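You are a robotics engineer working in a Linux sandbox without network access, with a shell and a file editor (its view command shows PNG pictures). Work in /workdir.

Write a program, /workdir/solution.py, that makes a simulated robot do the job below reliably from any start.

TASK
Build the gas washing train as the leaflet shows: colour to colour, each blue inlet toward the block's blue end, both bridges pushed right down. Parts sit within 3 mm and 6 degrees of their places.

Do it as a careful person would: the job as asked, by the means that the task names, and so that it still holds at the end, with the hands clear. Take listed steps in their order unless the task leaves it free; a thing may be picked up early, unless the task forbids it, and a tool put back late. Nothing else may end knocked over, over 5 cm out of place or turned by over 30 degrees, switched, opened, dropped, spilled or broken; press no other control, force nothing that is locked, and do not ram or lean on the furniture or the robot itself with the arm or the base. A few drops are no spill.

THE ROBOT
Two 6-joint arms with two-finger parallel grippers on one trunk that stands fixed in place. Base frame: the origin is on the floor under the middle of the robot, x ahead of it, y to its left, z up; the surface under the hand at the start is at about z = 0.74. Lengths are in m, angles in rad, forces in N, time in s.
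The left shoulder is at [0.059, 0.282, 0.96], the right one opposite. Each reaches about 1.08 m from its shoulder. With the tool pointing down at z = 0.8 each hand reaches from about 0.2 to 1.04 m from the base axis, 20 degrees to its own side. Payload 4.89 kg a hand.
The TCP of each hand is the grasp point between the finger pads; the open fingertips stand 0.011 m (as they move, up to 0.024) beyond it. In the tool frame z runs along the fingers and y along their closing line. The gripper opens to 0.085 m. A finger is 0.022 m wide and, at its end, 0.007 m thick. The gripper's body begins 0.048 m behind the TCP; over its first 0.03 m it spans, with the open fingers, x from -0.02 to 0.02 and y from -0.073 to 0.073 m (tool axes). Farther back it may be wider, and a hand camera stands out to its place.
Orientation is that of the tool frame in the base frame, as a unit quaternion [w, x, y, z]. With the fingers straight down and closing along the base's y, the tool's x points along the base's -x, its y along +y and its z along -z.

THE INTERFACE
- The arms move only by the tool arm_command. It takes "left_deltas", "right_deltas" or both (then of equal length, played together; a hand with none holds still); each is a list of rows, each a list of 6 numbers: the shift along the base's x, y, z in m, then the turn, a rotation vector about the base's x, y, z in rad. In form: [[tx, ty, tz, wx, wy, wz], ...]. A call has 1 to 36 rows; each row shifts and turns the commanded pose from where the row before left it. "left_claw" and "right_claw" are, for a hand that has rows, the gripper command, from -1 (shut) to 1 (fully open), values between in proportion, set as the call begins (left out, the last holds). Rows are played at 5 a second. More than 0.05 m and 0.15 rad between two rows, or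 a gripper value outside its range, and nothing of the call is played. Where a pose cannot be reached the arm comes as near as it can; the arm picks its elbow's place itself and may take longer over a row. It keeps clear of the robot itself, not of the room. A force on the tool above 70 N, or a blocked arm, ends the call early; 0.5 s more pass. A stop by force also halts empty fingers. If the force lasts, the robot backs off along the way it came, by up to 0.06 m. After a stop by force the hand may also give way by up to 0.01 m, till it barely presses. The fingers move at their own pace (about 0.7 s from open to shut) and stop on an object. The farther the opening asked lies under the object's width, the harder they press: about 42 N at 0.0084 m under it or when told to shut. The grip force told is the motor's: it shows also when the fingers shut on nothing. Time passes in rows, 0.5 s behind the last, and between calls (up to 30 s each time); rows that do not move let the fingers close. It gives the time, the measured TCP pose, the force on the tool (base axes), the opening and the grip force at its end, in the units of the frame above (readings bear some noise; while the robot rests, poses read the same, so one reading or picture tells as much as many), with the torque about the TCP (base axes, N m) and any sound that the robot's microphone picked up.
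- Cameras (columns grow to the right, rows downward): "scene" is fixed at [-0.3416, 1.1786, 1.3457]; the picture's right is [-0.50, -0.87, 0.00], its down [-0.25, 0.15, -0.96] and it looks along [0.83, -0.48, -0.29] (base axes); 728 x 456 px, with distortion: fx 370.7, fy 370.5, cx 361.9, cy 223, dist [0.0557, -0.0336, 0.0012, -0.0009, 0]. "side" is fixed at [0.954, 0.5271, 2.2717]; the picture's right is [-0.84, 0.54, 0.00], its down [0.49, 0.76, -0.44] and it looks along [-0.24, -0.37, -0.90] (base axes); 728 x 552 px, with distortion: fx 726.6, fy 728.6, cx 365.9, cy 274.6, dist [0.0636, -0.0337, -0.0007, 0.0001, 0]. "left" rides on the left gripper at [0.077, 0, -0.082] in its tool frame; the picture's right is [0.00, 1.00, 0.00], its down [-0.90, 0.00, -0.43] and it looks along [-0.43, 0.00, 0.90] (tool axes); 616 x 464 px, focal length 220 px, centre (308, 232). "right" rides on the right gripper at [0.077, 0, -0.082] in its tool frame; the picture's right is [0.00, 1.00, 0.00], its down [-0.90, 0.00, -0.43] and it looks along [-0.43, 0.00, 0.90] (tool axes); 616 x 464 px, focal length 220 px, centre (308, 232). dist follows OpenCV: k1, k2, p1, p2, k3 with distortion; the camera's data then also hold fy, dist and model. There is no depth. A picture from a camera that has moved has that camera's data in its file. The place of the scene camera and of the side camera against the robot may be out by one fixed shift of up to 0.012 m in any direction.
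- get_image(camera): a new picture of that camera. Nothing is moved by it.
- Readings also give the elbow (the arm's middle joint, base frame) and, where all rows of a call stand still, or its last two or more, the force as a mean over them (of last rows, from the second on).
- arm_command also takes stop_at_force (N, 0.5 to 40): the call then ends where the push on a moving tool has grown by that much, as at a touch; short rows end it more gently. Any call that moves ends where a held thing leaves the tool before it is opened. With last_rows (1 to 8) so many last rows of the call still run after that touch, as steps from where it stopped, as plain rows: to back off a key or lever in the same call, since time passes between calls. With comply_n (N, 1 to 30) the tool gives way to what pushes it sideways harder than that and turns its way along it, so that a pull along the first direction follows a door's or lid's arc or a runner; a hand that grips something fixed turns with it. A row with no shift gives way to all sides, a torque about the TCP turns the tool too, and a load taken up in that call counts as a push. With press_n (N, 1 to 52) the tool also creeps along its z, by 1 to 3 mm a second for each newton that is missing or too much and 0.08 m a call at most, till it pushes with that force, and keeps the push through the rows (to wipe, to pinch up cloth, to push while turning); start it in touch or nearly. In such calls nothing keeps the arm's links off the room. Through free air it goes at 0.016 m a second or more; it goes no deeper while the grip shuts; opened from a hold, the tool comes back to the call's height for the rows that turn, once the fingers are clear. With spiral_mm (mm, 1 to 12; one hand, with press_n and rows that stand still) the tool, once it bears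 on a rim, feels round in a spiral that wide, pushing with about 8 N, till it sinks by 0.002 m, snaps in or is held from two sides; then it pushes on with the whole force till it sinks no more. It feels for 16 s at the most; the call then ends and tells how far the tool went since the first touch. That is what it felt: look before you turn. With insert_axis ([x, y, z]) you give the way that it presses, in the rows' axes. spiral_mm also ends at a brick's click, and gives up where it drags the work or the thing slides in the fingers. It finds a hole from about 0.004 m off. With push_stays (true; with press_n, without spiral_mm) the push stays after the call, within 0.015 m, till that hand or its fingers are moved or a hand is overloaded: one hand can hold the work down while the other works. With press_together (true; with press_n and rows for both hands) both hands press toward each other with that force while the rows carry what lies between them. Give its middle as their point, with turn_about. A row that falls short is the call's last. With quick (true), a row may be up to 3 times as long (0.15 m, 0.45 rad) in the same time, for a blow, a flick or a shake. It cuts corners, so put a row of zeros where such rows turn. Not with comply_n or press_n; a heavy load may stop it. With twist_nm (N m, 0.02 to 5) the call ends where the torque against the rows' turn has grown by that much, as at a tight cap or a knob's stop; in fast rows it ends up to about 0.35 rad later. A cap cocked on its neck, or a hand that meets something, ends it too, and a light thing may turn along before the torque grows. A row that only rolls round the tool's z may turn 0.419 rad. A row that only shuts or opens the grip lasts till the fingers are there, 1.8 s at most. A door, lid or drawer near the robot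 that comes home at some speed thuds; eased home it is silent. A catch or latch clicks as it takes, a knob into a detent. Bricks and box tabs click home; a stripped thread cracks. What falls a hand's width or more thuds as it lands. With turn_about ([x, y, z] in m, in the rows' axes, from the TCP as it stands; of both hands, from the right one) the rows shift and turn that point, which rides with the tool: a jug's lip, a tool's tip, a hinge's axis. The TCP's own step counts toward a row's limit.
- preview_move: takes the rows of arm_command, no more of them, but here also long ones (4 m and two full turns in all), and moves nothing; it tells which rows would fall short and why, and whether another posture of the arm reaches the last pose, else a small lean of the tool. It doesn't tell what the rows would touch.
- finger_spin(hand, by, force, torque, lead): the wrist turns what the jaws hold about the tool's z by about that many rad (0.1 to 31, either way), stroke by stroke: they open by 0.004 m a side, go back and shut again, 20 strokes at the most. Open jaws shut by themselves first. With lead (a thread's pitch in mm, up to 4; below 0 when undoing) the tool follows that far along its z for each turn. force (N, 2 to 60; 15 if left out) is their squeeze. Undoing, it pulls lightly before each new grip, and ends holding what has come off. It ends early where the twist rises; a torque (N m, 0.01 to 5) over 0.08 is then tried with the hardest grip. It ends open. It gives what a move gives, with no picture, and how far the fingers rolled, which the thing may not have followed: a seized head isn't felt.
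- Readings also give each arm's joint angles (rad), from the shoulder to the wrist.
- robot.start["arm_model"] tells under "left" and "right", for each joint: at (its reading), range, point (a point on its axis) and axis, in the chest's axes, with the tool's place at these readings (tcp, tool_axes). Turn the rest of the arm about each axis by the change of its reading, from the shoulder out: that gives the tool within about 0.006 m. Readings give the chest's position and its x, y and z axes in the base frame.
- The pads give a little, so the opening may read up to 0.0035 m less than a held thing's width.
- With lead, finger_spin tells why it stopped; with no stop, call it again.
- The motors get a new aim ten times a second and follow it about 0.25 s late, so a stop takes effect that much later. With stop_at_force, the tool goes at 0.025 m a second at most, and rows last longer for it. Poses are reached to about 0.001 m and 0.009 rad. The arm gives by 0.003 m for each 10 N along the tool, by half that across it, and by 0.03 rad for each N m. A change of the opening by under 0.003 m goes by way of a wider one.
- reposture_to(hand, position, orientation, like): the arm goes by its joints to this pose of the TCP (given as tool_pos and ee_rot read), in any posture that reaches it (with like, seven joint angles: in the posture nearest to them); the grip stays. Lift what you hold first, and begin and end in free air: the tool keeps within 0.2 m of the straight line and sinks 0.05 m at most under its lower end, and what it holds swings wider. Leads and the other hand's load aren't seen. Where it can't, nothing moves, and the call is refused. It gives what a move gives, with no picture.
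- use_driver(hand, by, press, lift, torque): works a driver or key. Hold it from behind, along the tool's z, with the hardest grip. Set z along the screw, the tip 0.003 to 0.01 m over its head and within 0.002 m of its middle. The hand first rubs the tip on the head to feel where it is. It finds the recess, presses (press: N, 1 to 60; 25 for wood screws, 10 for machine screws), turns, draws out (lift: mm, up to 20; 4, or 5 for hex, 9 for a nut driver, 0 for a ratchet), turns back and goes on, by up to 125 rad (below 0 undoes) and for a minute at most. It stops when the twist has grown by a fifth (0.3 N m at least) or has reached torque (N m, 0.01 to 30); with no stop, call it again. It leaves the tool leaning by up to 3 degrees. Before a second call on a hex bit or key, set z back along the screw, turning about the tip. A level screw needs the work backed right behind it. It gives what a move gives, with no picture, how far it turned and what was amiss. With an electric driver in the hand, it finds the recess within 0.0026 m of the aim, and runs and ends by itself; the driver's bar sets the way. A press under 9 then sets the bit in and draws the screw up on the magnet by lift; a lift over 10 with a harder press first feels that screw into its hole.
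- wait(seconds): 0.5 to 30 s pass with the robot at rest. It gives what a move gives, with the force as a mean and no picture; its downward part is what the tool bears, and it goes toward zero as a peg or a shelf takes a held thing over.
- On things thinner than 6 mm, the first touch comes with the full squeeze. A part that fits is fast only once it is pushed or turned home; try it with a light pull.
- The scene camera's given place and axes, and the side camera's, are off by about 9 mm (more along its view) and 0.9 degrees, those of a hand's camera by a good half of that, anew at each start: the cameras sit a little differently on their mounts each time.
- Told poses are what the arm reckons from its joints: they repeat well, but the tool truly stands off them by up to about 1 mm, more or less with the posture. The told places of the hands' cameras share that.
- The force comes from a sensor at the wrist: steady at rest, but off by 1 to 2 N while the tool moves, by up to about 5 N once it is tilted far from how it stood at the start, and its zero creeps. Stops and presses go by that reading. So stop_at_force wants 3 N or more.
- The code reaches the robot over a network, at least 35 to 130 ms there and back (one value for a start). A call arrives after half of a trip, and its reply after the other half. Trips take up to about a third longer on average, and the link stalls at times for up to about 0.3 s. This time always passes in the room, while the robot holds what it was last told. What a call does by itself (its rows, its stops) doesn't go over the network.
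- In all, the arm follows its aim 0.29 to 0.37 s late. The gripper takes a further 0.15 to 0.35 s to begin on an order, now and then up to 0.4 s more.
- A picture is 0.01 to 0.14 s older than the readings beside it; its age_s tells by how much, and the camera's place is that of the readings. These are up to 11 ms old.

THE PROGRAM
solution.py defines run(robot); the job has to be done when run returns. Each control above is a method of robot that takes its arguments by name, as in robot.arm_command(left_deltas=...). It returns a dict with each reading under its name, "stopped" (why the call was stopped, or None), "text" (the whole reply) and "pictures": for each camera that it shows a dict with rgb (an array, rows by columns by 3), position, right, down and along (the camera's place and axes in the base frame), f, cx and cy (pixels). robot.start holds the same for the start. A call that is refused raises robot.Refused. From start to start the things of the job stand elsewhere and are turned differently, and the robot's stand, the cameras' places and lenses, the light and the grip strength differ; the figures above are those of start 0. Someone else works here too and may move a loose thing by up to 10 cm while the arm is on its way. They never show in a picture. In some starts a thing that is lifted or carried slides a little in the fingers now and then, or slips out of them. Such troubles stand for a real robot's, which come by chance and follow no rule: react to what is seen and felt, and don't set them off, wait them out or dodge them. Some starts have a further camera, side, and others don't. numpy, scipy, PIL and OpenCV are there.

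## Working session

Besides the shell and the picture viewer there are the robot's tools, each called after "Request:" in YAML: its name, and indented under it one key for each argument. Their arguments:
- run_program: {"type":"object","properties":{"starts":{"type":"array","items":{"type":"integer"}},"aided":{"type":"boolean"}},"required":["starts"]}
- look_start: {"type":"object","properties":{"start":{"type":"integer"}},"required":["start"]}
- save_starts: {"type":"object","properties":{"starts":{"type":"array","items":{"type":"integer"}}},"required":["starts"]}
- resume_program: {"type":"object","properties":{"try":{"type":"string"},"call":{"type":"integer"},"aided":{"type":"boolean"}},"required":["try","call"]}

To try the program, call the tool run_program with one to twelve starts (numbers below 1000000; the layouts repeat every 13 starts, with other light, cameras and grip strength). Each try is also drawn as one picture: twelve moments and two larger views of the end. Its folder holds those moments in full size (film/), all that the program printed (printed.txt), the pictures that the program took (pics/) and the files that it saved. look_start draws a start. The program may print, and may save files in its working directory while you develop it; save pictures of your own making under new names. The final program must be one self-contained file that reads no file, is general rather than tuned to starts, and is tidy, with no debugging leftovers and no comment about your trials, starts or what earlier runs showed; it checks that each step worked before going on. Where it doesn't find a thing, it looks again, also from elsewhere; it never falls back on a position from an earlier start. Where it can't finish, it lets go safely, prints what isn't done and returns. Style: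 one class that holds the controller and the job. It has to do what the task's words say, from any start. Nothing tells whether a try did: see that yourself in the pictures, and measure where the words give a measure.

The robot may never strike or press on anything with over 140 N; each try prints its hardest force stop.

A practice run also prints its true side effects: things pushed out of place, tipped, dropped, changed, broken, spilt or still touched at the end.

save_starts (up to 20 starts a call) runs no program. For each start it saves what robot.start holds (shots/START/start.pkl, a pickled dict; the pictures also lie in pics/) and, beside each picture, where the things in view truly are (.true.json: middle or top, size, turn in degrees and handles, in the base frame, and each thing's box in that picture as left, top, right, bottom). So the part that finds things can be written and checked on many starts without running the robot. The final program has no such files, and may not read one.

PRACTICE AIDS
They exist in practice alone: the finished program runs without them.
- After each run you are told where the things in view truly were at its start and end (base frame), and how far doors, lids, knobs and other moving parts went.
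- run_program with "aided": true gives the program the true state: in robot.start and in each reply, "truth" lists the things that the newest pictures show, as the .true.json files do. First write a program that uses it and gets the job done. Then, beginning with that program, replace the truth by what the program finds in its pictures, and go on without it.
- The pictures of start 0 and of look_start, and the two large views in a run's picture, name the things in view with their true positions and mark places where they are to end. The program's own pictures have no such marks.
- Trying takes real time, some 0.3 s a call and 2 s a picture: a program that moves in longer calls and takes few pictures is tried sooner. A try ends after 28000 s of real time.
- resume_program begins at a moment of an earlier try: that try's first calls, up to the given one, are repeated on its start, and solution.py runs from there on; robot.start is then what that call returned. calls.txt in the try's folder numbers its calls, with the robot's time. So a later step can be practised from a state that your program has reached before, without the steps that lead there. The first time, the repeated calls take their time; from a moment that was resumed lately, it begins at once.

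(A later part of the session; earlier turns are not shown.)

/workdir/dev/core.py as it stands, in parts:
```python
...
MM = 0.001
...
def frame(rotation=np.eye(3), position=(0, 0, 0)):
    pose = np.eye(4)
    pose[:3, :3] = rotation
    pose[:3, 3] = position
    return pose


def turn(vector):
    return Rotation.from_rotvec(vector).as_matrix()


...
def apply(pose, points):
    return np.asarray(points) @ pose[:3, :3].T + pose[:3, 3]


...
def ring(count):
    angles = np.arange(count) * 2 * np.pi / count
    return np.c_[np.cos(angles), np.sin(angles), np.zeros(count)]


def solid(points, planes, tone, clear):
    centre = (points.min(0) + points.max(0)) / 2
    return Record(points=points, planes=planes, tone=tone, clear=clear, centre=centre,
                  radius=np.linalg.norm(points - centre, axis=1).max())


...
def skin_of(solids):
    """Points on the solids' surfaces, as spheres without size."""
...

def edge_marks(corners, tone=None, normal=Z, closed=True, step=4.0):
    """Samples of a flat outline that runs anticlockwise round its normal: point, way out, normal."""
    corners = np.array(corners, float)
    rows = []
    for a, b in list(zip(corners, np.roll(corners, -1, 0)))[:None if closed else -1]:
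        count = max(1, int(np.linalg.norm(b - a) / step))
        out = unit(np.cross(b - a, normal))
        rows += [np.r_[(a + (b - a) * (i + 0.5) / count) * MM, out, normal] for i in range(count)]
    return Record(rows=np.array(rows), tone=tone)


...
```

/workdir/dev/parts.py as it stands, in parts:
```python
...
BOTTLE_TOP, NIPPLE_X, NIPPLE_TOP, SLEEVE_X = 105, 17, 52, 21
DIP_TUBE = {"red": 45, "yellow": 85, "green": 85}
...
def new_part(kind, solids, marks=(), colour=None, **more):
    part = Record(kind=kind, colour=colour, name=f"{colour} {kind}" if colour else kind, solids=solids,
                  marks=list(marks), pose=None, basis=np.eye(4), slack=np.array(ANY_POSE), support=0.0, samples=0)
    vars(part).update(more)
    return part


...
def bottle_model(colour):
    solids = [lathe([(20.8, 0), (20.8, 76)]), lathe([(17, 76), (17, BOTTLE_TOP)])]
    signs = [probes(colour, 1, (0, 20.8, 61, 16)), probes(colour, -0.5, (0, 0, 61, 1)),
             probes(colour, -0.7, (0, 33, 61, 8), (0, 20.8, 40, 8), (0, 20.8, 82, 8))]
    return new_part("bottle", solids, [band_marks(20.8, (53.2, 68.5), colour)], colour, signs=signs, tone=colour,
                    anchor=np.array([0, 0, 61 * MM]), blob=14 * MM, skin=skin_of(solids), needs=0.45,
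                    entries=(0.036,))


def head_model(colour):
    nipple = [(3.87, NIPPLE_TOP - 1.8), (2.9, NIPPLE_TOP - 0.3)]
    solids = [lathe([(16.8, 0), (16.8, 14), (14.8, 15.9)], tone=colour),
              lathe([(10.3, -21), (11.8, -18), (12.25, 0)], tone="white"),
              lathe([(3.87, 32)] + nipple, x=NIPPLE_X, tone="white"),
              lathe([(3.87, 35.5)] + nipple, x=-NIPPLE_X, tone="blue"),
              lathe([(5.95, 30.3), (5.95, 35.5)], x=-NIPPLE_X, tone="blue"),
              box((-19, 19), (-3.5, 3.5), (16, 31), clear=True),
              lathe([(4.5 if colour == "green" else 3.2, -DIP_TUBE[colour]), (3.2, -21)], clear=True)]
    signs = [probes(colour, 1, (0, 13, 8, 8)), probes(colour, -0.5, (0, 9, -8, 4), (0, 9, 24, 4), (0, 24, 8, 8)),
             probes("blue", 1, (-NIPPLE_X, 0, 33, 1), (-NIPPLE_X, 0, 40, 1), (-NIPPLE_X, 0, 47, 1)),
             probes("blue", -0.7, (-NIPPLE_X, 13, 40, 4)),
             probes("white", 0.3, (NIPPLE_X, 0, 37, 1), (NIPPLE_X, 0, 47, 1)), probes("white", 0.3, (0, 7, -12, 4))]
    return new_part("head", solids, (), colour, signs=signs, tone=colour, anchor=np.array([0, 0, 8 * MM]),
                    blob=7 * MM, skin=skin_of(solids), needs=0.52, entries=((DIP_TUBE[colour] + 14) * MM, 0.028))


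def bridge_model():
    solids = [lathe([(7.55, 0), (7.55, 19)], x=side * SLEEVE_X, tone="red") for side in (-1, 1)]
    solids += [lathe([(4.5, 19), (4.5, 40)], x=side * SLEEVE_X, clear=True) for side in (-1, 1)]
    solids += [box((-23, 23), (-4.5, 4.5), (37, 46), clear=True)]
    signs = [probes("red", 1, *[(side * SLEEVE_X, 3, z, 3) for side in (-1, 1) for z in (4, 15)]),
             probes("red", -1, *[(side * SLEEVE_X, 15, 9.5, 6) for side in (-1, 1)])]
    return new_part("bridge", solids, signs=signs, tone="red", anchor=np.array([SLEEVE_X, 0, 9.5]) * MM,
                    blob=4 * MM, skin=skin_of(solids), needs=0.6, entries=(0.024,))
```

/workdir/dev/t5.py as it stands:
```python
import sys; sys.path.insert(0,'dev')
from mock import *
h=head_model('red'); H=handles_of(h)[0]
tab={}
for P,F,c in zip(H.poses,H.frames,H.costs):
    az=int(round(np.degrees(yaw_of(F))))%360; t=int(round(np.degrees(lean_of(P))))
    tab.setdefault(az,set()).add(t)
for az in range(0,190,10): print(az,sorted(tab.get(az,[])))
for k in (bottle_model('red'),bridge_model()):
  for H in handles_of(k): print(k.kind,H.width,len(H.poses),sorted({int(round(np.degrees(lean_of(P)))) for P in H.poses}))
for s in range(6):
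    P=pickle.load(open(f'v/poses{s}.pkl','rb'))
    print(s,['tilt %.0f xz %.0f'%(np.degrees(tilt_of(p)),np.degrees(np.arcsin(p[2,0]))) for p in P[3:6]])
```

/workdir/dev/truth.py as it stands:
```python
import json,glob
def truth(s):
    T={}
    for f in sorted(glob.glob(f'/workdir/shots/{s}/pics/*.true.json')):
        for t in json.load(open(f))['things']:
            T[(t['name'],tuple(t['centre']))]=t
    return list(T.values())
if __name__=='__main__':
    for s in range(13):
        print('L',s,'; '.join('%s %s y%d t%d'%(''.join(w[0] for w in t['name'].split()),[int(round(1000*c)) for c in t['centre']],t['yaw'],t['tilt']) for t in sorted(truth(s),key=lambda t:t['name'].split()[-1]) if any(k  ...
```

View /workdir/v/a.png

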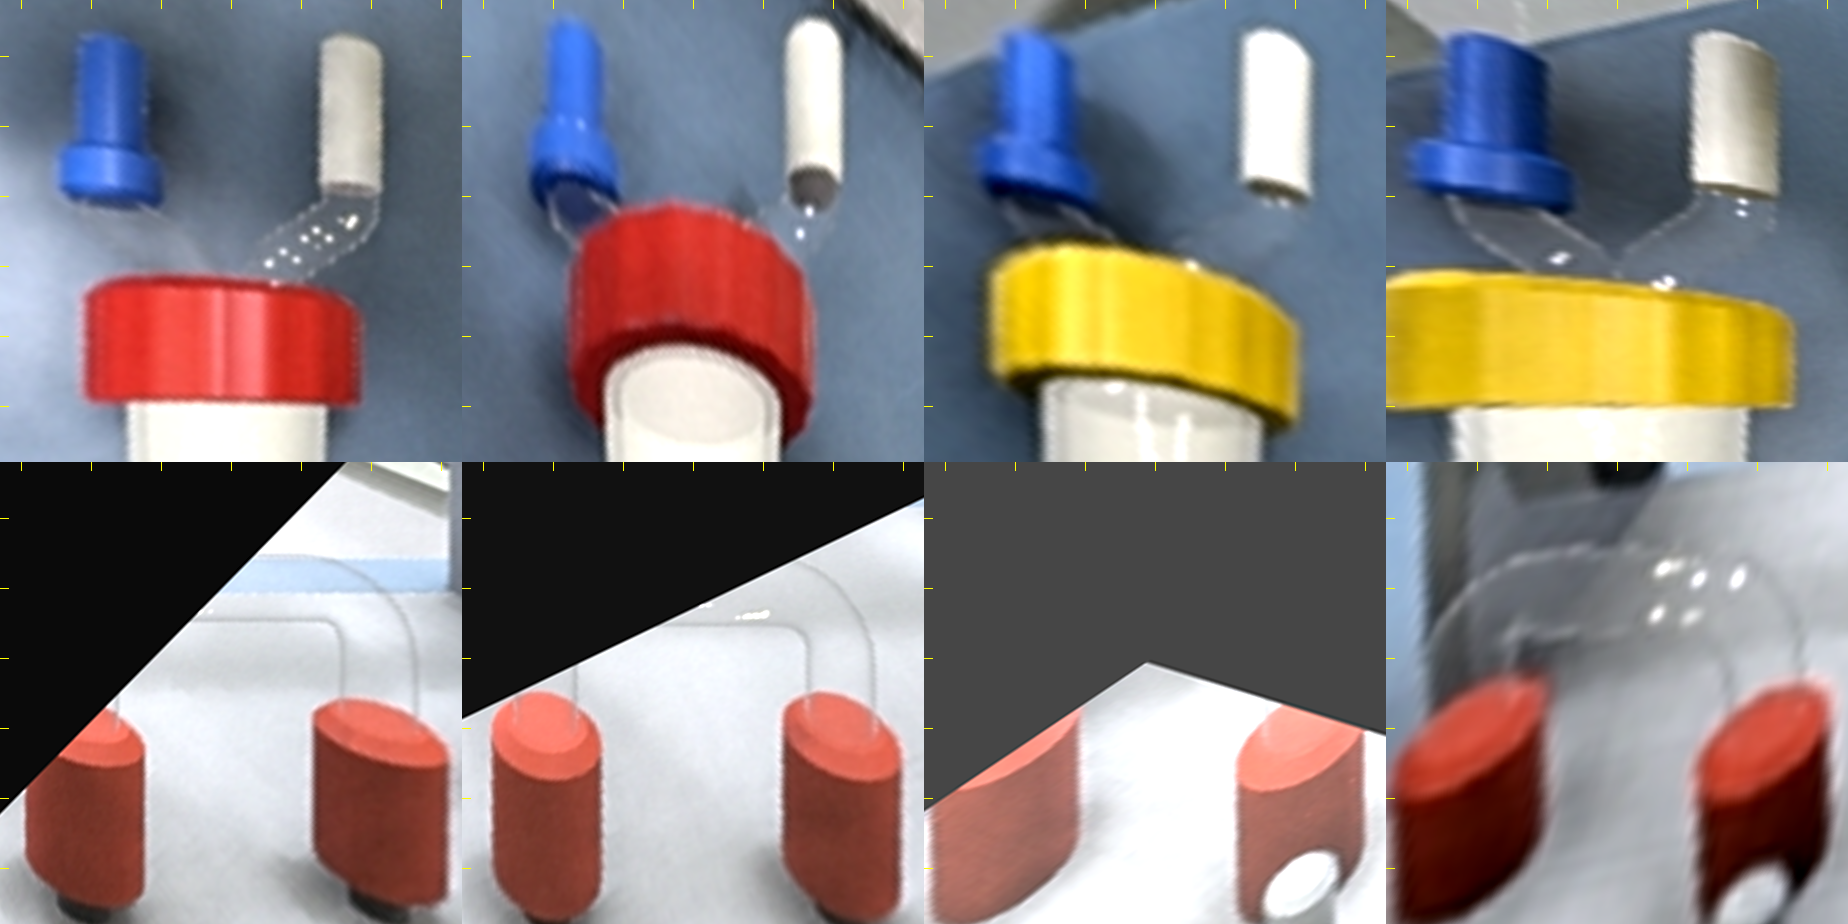

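```bash
cd /workdir; python3 - <<'EOF'
p='/workdir/dev/core.py'; s=open(p).read()
a=s.index('def solid('); b=s.index('def edge_marks')
s=s[:a]+'''def solid(points, normals, skin, tone, clear):
    """A convex piece: its corners, its bounding planes and points spread over its surface."""
    centre = (points.min(0) + points.max(0)) / 2
    return Record(points=points, planes=np.c_[normals, -(points @ normals.T).max(0)], skin=skin, tone=tone,
                  clear=clear, centre=centre, radius=np.linalg.norm(points - centre, axis=1).max())


def lathe(profile, x=0.0, y=0.0, z=0.0, lean=0.0, tone=None, clear=False):
    """A round piece from (radius, height) pairs in millimetres, its axis leaning toward x."""
    radii, heights = np.array(profile).T * MM
    pose = frame(turn(Y * np.radians(lean)), np.array([x, y, z]) * MM)
    points = np.vstack([ring(36) * radius + Z * height for radius, height in zip(radii, heights)])
    skin = np.vstack([ring(int(radii.max() / MM) + 2) * np.interp(height, heights, radii) + Z * height
                      for height in np.linspace(heights[0], heights[-1], int(np.ptp(heights) / (6 * MM)) + 2)])
    return solid(apply(pose, points), np.vstack([ring(12), Z, -Z]) @ pose[:3, :3].T, apply(pose, skin), tone, clear)


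def box(xs, ys, zs, pose=np.eye(4)):
    points = apply(pose, np.array(list(itertools.product(xs, ys, zs))) * MM)
    return solid(points, np.vstack([np.eye(3), -np.eye(3)]) @ pose[:3, :3].T, points, None, False)


'''+s[b:]
open(p,'w').write(s)
p='/workdir/dev/parts.py'; s=open(p).read()
s=s.replace('''              box((-19, 19), (-3.5, 3.5), (16, 31), clear=True),
              lathe([(4.5 if colour == "green" else 3.2, -DIP_TUBE[colour]), (3.2, -21)], clear=True)]
''','''              lathe([(4.5 if colour == "green" else 3.2, -DIP_TUBE[colour]), (3.2, -21)], clear=True)]
    for side in (-1, 1):
        solids += [lathe([(4, 0), (4, 17)], x=side * 4.5, z=16, lean=side * 45, clear=True),
                   lathe([(4, 26.5), (4, 32)], x=side * NIPPLE_X, clear=True)]
''')
s=s.replace('''[lathe([(7.55, 0), (7.55, 19)], x=''','''[lathe([(7.55, 0), (7.55, 17.5), (5.6, 19.6)], x=''')
s=s.replace('''[box((-23, 23), (-4.5, 4.5), (37, 46), clear=True)]''','''[lathe([(4.5, -22), (4.5, 22)], z=41.3, lean=90, clear=True)]''')
s=s.replace(" skin=skin_of(solids),","")
s=s.replace("    vars(part).update(more)","    vars(part).update(more, skin=np.pad(np.vstack([body.skin for body in solids]), ((0, 0), (0, 1))))")
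open(p,'w').write(s)
EOF
python3 dev/t5.py | head -12; python3 -m cProfile -s tottime dev/t4.py 2 2>&1 | head -22 | cut -c1-330
```

```text
0 [0, 12, 24, 35, 45, 55, 65, 75, 90, 105, 120]
10 [0, 12, 24, 35, 45, 55, 65, 75, 90, 105, 120]
20 [0, 12, 24, 35, 45, 55, 65, 75, 90, 105, 120]
30 [0, 12, 24, 35, 45, 55, 65, 75, 90, 105, 120]
40 [55, 65, 75, 90, 105, 120]
50 [75, 90, 105, 120]
60 [75, 90, 105, 120]
70 [75, 90, 105, 120]
80 [65, 75, 90, 105, 120]
90 [65, 75, 90, 105]
100 [65, 75, 90, 105, 120]
110 [75, 90, 105, 120]
L 2 rbo r c0.5 l0/0 o16 | ybo r c0.5 l0/0 o16 | gbo r c0.5 l0/0 o16 | rhe~ r c0.9 l10/3 o16 77s | rhe~ r c0.6 l3/3 o16 72s | rhe~ r c0.8 l3/3 o16 73s | rhe~ r c0.8 l3/3 o16 73s | yhe r c1.2 l0/0 o16 | ghe~ r c4.3 l6/8 o16 14s | ghe r c2.9 l28/55 o16 turn | bbr r c0.5 l0/0 o16 | bbr~ r c1.9 l1/0 o16 9s | bbr r c0.3 l0/0 o16
         60140700 function calls (60125563 primitive calls) in 335.371 seconds

   Ordered by: internal time

   ncalls  tottime  percall  cumtime  percall filename:lineno(function)
  3888046  200.601    0.000  200.601    0.000 {method 'reduce' of 'numpy.ufunc' objects}
   279506   89.608    0.000  301.119    0.001 space.py:63(clearance)
  1576543    4.826    0.000    4.826    0.000 {method 'nonzero' of 'numpy.ndarray' objects}
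   375434    3.643    0.000    6.251    0.000 function_base.py:26(linspace)
     9867    1.720    0.000   14.474    0.001 main.py:71(free)
   155061    1.668    0.000    5.724    0.000 numeric.py:1556(cross)
  1095461    1.667    0.000    2.614    0.000 numeric.py:1420(normalize_axis_tuple)
    26336    1.536    0.000    2.913    0.000 space.py:33(placed)
  1593170    1.473    0.000   33.180    0.000 fromnumeric.py:89(_wrapreduction_any_all)
    23338    1.420    0.000    5.353    0.000 kin.py:41(arm_shape)
   781038    1.395    0.000    1.395    0.000 {method 'at' of 'numpy.ufunc' objects}
   257503    1.218    0.000    4.893    0.000 space.py:6(beads)
    20558    1.214    0.000    4.820    0.000 kin.py:22(joints_for)
   547717    1.178    0.000    4.315    0.000 numeric.py:1482(moveaxis)
      273    1.051    0.004  224.242    0.821 main.py:380(exits)
    46068    0.977    0.000    1.133    0.000 _shape_base_impl.py:676(dstack)
```

```bash
cd /workdir; wc -l dev/*.py; cat dev/core.py
```

```text
  301 dev/core.py
   34 dev/devrun.py
   82 dev/du.py
   63 dev/kin.py
  532 dev/main.py
   35 dev/mock.py
    7 dev/models0.py
   12 dev/mont.py
   99 dev/parts.py
  180 dev/search.py
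  158 dev/space.py
   18 dev/t1.py
   10 dev/t2.py
   17 dev/t3.py
   26 dev/t4.py
   13 dev/t5.py
   23 dev/t6.py
   25 dev/t7.py
   10 dev/truth.py
   49 dev/xl.py
 1694 total
import itertools
from types import SimpleNamespace as Record

import cv2
import numpy as np
from scipy import ndimage
from scipy.spatial.transform import Rotation

X, Y, Z = np.eye(3)
MM = 0.001
FREE = 1.0


def frame(rotation=np.eye(3), position=(0, 0, 0)):
    pose = np.eye(4)
    pose[:3, :3] = rotation
    pose[:3, 3] = position
    return pose


def turn(vector):
    return Rotation.from_rotvec(vector).as_matrix()


def shift(vector):
    return frame(position=vector)


def twist(six):
    return frame(turn(six[3:]), six[:3])


def upright(position, yaw):
    return frame(turn(Z * yaw), position)


def yaw_of(pose):
    return np.arctan2(pose[1, 0], pose[0, 0])


def tilt_of(pose):
    return np.arccos(np.clip(pose[2, 2], -1, 1))


def invert(pose):
    return np.linalg.inv(pose)


def apply(pose, points):
    return np.asarray(points) @ pose[:3, :3].T + pose[:3, 3]


def unit(vectors):
    vectors = np.asarray(vectors, float)
    return vectors / (np.linalg.norm(vectors, axis=-1, keepdims=True) + 1e-12)


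def ring(count):
    angles = np.arange(count) * 2 * np.pi / count
    return np.c_[np.cos(angles), np.sin(angles), np.zeros(count)]


def solid(points, normals, skin, tone, clear):
    """A convex piece: its corners, its bounding planes and points spread over its surface."""
    centre = (points.min(0) + points.max(0)) / 2
    return Record(points=points, planes=np.c_[normals, -(points @ normals.T).max(0)], skin=skin, tone=tone,
                  clear=clear, centre=centre, radius=np.linalg.norm(points - centre, axis=1).max())


def lathe(profile, x=0.0, y=0.0, z=0.0, lean=0.0, tone=None, clear=False):
    """A round piece from (radius, height) pairs in millimetres, its axis leaning toward x."""
    radii, heights = np.array(profile).T * MM
    pose = frame(turn(Y * np.radians(lean)), np.array([x, y, z]) * MM)
    points = np.vstack([ring(36) * radius + Z * height for radius, height in zip(radii, heights)])
    skin = np.vstack([ring(int(radii.max() / MM) + 2) * np.interp(height, heights, radii) + Z * height
                      for height in np.linspace(heights[0], heights[-1], int(np.ptp(heights) / (6 * MM)) + 2)])
    return solid(apply(pose, points), np.vstack([ring(12), Z, -Z]) @ pose[:3, :3].T, apply(pose, skin), tone, clear)


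def box(xs, ys, zs, pose=np.eye(4)):
    points = apply(pose, np.array(list(itertools.product(xs, ys, zs))) * MM)
    return solid(points, np.vstack([np.eye(3), -np.eye(3)]) @ pose[:3, :3].T, points, None, False)


def edge_marks(corners, tone=None, normal=Z, closed=True, step=4.0):
    """Samples of a flat outline that runs anticlockwise round its normal: point, way out, normal."""
    corners = np.array(corners, float)
    rows = []
    for a, b in list(zip(corners, np.roll(corners, -1, 0)))[:None if closed else -1]:
        count = max(1, int(np.linalg.norm(b - a) / step))
        out = unit(np.cross(b - a, normal))
        rows += [np.r_[(a + (b - a) * (i + 0.5) / count) * MM, out, normal] for i in range(count)]
    return Record(rows=np.array(rows), tone=tone)


def rectangle_marks(xs, ys, z, tone=None, step=4.0):
    return edge_marks([(xs[i], ys[j], z) for i, j in ((0, 0), (1, 0), (1, 1), (0, 1))], tone, step=step)


def circle_marks(x, y, z, radius, tone=None, count=24):
    out = ring(count)
    return Record(rows=np.c_[(out * radius + (x, y, z)) * MM, out, np.tile(Z, (count, 1))], tone=tone)


def band_marks(radius, zs, tone, count=48):
    out = ring(count)
    rows = [np.c_[(out * radius + Z * z) * MM, np.tile(way, (count, 1)), out] for z, way in zip(zs, (-Z, Z))]
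    return Record(rows=np.vstack(rows), tone=tone)


def ramp(values, low, high):
    return np.clip((values - low) / (high - low), 0, 1)


def white_gains(rgb):
    pixels = cv2.blur(rgb, (5, 5)).reshape(-1, 3).astype(np.float32)
    top, low = pixels.max(1), pixels.min(1)
    pixels = pixels[(top < 245) & (top > 60) & (top - low < 0.22 * top)]
    if len(pixels) < 500:
        return np.ones(3, np.float32)
    bright = pixels[pixels[:, 1] >= np.quantile(pixels[:, 1], 0.85)]
    white = np.median(bright, axis=0)
    return np.clip(white.mean() / white, 0.85, 1.18).astype(np.float32)


def tone_maps(image):
    hue, sat, val = cv2.split(cv2.cvtColor(cv2.GaussianBlur(image, (0, 0), 0.6), cv2.COLOR_RGB2HSV))
    lit = ramp(sat * val, 12, 24)

    def near(middle, width):
        return ramp(np.abs((hue - middle + 180) % 360 - 180), width + 8, width)

    maps = {"red": near(2, 14) * ramp(sat, 0.28, 0.45) * lit,
            "yellow": near(47, 10) * ramp(sat, 0.36, 0.52) * ramp(sat * val, 40, 70),
            "green": near(135, 28) * ramp(sat, 0.18, 0.33) * lit,
            "blue": near(226, 11) * ramp(sat, 0.42, 0.54) * lit,
            "white": ramp(sat, 0.3, 0.2) * ramp(val, 70, 130) * ramp(image[..., 0] / (image[..., 2] + 1), 0.9, 0.98)}
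    return {tone: values.astype(np.float32) for tone, values in maps.items()}


def sample(image, pixels):
    shape = pixels.shape[:-1]
    flat = pixels.reshape(-1, 2).astype(np.float32)
    padded = np.zeros((-(-len(flat) // 512) * 512, 2), np.float32)
    padded[:len(flat)] = flat
    values = cv2.remap(image, padded.reshape(-1, 512, 2), None, cv2.INTER_LINEAR)
    return values.reshape(len(padded), *image.shape[2:])[:len(flat)].reshape(shape + image.shape[2:])


def camera_pose(view):
    return view.told @ view.trim


def project(view, local):
    depth = np.maximum(local[..., 2:], 0.01)
    return local[..., :2] / depth * view.focal + view.centre


def pixels_of(view, points):
    return project(view, apply(invert(camera_pose(view)), points))


def hidden(eye, points, parts, skip=None):
    """Which points have an opaque solid of the parts between themselves and the eye."""
    result = np.zeros(len(points), bool)
    for part in parts:
        back = invert(part.pose)
        start, rays = apply(back, eye), (points - eye) @ part.pose[:3, :3]
        lengths = np.linalg.norm(rays, axis=1)
        for body in part.solids:
            if body.clear or body is skip:
                continue
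            to_centre = body.centre - start
            along = rays @ to_centre / lengths
            close = np.flatnonzero(to_centre @ to_centre - along ** 2 < body.radius ** 2)
            if not len(close):
                continue
            height = body.planes[:, :3] @ start + body.planes[:, 3] + 0.3 * MM
            slope = rays[close] @ body.planes[:, :3].T
            crossing = -height / np.where(np.abs(slope) < 1e-9, 1e-9, slope)
            enter = np.where(slope < -1e-9, crossing, 0).max(1)
            leave = np.where(slope >= -1e-9, crossing, 9).min(1)
            result[close] |= (enter < leave) & (enter < 1 - 0.5 * MM / lengths[close])
    return result


def outlines(part, view, others):
    """Visible edge samples of a part: (tone, points in the base frame, pixels, normals in the picture)."""
    camera = camera_pose(view)
    eye, to_camera = camera[:3, 3], invert(camera) @ part.pose
    groups = []
    for body in part.solids:
        local = apply(to_camera, body.points)
        if body.tone is None or local[:, 2].min() < 0.02:
            continue
        flat = project(view, local)
        order = cv2.convexHull(flat.astype(np.float32), returnPoints=False)[:, 0]
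        order = np.r_[order, order[0]]
        steps = np.diff(flat[order], axis=0)
        run = np.r_[0, np.cumsum(np.linalg.norm(steps, axis=1) + 1e-9)]
        count = int(np.clip(run[-1] / 2.0, 8, 70))
        at = (np.arange(count) + 0.5) * run[-1] / count
        side = np.searchsorted(run, at) - 1
        share = ((at - run[side]) / (run[side + 1] - run[side]))[:, None]
        points = body.points[order[side]] * (1 - share) + body.points[order[side + 1]] * share
        groups.append((body, body.tone, points, unit(steps[side][:, ::-1] * (1, -1))))
    for marks in part.marks:
        points, out, normal = np.split(marks.rows, 3, axis=1)
        facing = np.sum(unit(apply(invert(part.pose), eye) - points) * normal, axis=1) > 0.25
        facing &= apply(to_camera, points)[:, 2] > 0.03
        points, out, normal = points[facing], out[facing], normal[facing]
        here, across, along = (project(view, apply(to_camera, points + step * MM))
                               for step in (0, out, np.cross(normal, out)))
        normals = unit((along - here)[:, ::-1] * (1, -1))
        normals *= np.sign(np.sum(normals * (across - here), axis=1, keepdims=True))
        groups.append((None, marks.tone, points, normals))
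    found = []
    for body, tone, points, normals in groups:
        if not len(points):
            continue
        points = apply(part.pose, points)
        pixels = pixels_of(view, points)
        keep = sample(view.open, pixels) > 0.99
        keep[keep] = ~hidden(eye, points[keep], others + [part] * (part.kind != "bottle"), body)
        if keep.any():
            found.append((tone, points[keep], pixels[keep], normals[keep]))
    return found


def find_edges(view, tone, pixels, normals, reach):
    """Along each normal, the offset in pixels of the best edge of that tone, and its strength."""
    offsets = np.arange(-reach - 2.5, reach + 2.51, 0.5)
    line = pixels[:, None] + normals[:, None] * offsets[:, None]
    colours = sample(view.image, line)
    contrast = np.linalg.norm(colours[:, 7:-3] - colours[:, 3:-7], axis=2)
    strength = contrast / (contrast + 25)
    if tone not in (None, "any"):
        inside = sample(view.maps[tone], line)
        drop = inside[:, 2:-8] - inside[:, 8:-2]
        if tone == "white":
            brighter = colours[:, 3:-7].min(2) > colours[:, 7:-3].min(2)
            drop = np.maximum(drop, 0.7 * inside[:, 2:-8] * brighter)
        strength = strength * np.clip(drop, 0, 1)
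    best = np.argmax(strength * np.exp(-0.5 * (offsets[5:-5] / (reach + 0.5)) ** 2), axis=1)
    rows = np.arange(len(best))
    window = colours[rows[:, None], best[:, None] + np.arange(11)]
    slopes = np.diff(window, axis=1)
    slopes = np.maximum(np.einsum("nkc,nc->nk", slopes, unit(slopes[:, 3:7].sum(1))), 0)
    slopes = np.maximum(slopes - 0.3 * slopes[:, 2:8].max(1, keepdims=True), 0) * (0.3, 0.7, 1, 1, 1, 1, 1, 1, 0.7, 0.3)
    fine = slopes @ (np.arange(10) - 4.5) / (slopes.sum(1) + 1e-6) * 0.5
    return offsets[best + 5] + fine, strength[rows, best]


def refine(parts, views, others=(), reaches=(5, 3, 2, 1.5), trim=None):
    """Fits the parts' poses to the edges in the views; with trim, a camera's mount too.

    part.slack holds how far each of its six freedoms may go, in the axes part.basis.
    Each part gets .support, the share of its visible outline that lies on an edge."""
    count = 6 * len(parts) + 6
    slack = np.concatenate([part.slack for part in parts] + [[6 * MM] * 3 + [0.012] * 3])
    stiffness = 1 / np.maximum(slack, 1e-7) ** 2
    total = np.zeros(count)
    for reach in reaches:
        rows, misses, weights, owners = [], [], [], []
        for view in views:
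            camera = camera_pose(view)
            for index, part in enumerate(parts):
                rest = [other for other in list(parts) + list(others) if other is not part]
                basis = part.pose @ part.basis
                for tone, points, pixels, normals in outlines(part, view, rest):
                    miss, strength = find_edges(view, tone, pixels, normals, reach)
                    local = apply(invert(camera), points)
                    pull = np.c_[normals, -np.sum(normals * local[:, :2], axis=1) / local[:, 2]]
                    pull *= view.focal / local[:, 2:]
                    own = pull @ camera[:3, :3].T @ basis[:3, :3]
                    row = np.zeros((len(points), count))
                    row[:, 6 * index:6 * index + 6] = np.c_[own, np.cross(apply(invert(basis), points), own)]
                    if view.trim is trim:
                        row[:, -6:] = -np.c_[pull, np.cross(local, pull)]
                    rows.append(row)
                    misses.append(miss)
                    weights.append(ramp(strength, 0.12, 0.45) * (0.6 if tone in ("white", "any", None) else 1))
                    owners.append(np.full(len(points), index))
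        if not rows:
            for part in parts:
                part.support, part.samples = 0.0, 0
            return
        rows, misses, weights, owners = (np.concatenate(a) for a in (rows, misses, weights, owners))
        step = np.zeros(count)
        for scale in np.array([1.0, 0.6, 0.4, 0.3, 0.3]) * reach:
            robust = weights / (1 + ((misses - rows @ step) / scale) ** 2) ** 2
            step = np.linalg.solve(rows.T @ (rows * robust[:, None]) + np.diag(stiffness),
                                   rows.T @ (robust * misses) - stiffness * total)
        total += step
        on_edge = (np.abs(misses - rows @ step) < 1.0) & (weights > 0.2)
        for index, part in enumerate(parts):
            part.pose = part.pose @ part.basis @ twist(step[6 * index:6 * index + 6]) @ invert(part.basis)
            part.samples = int(np.sum(owners == index))
            part.support = on_edge[owners == index].sum() / max(part.samples, 1)
        if trim is not None:
            trim[:] = trim @ twist(step[-6:])
```

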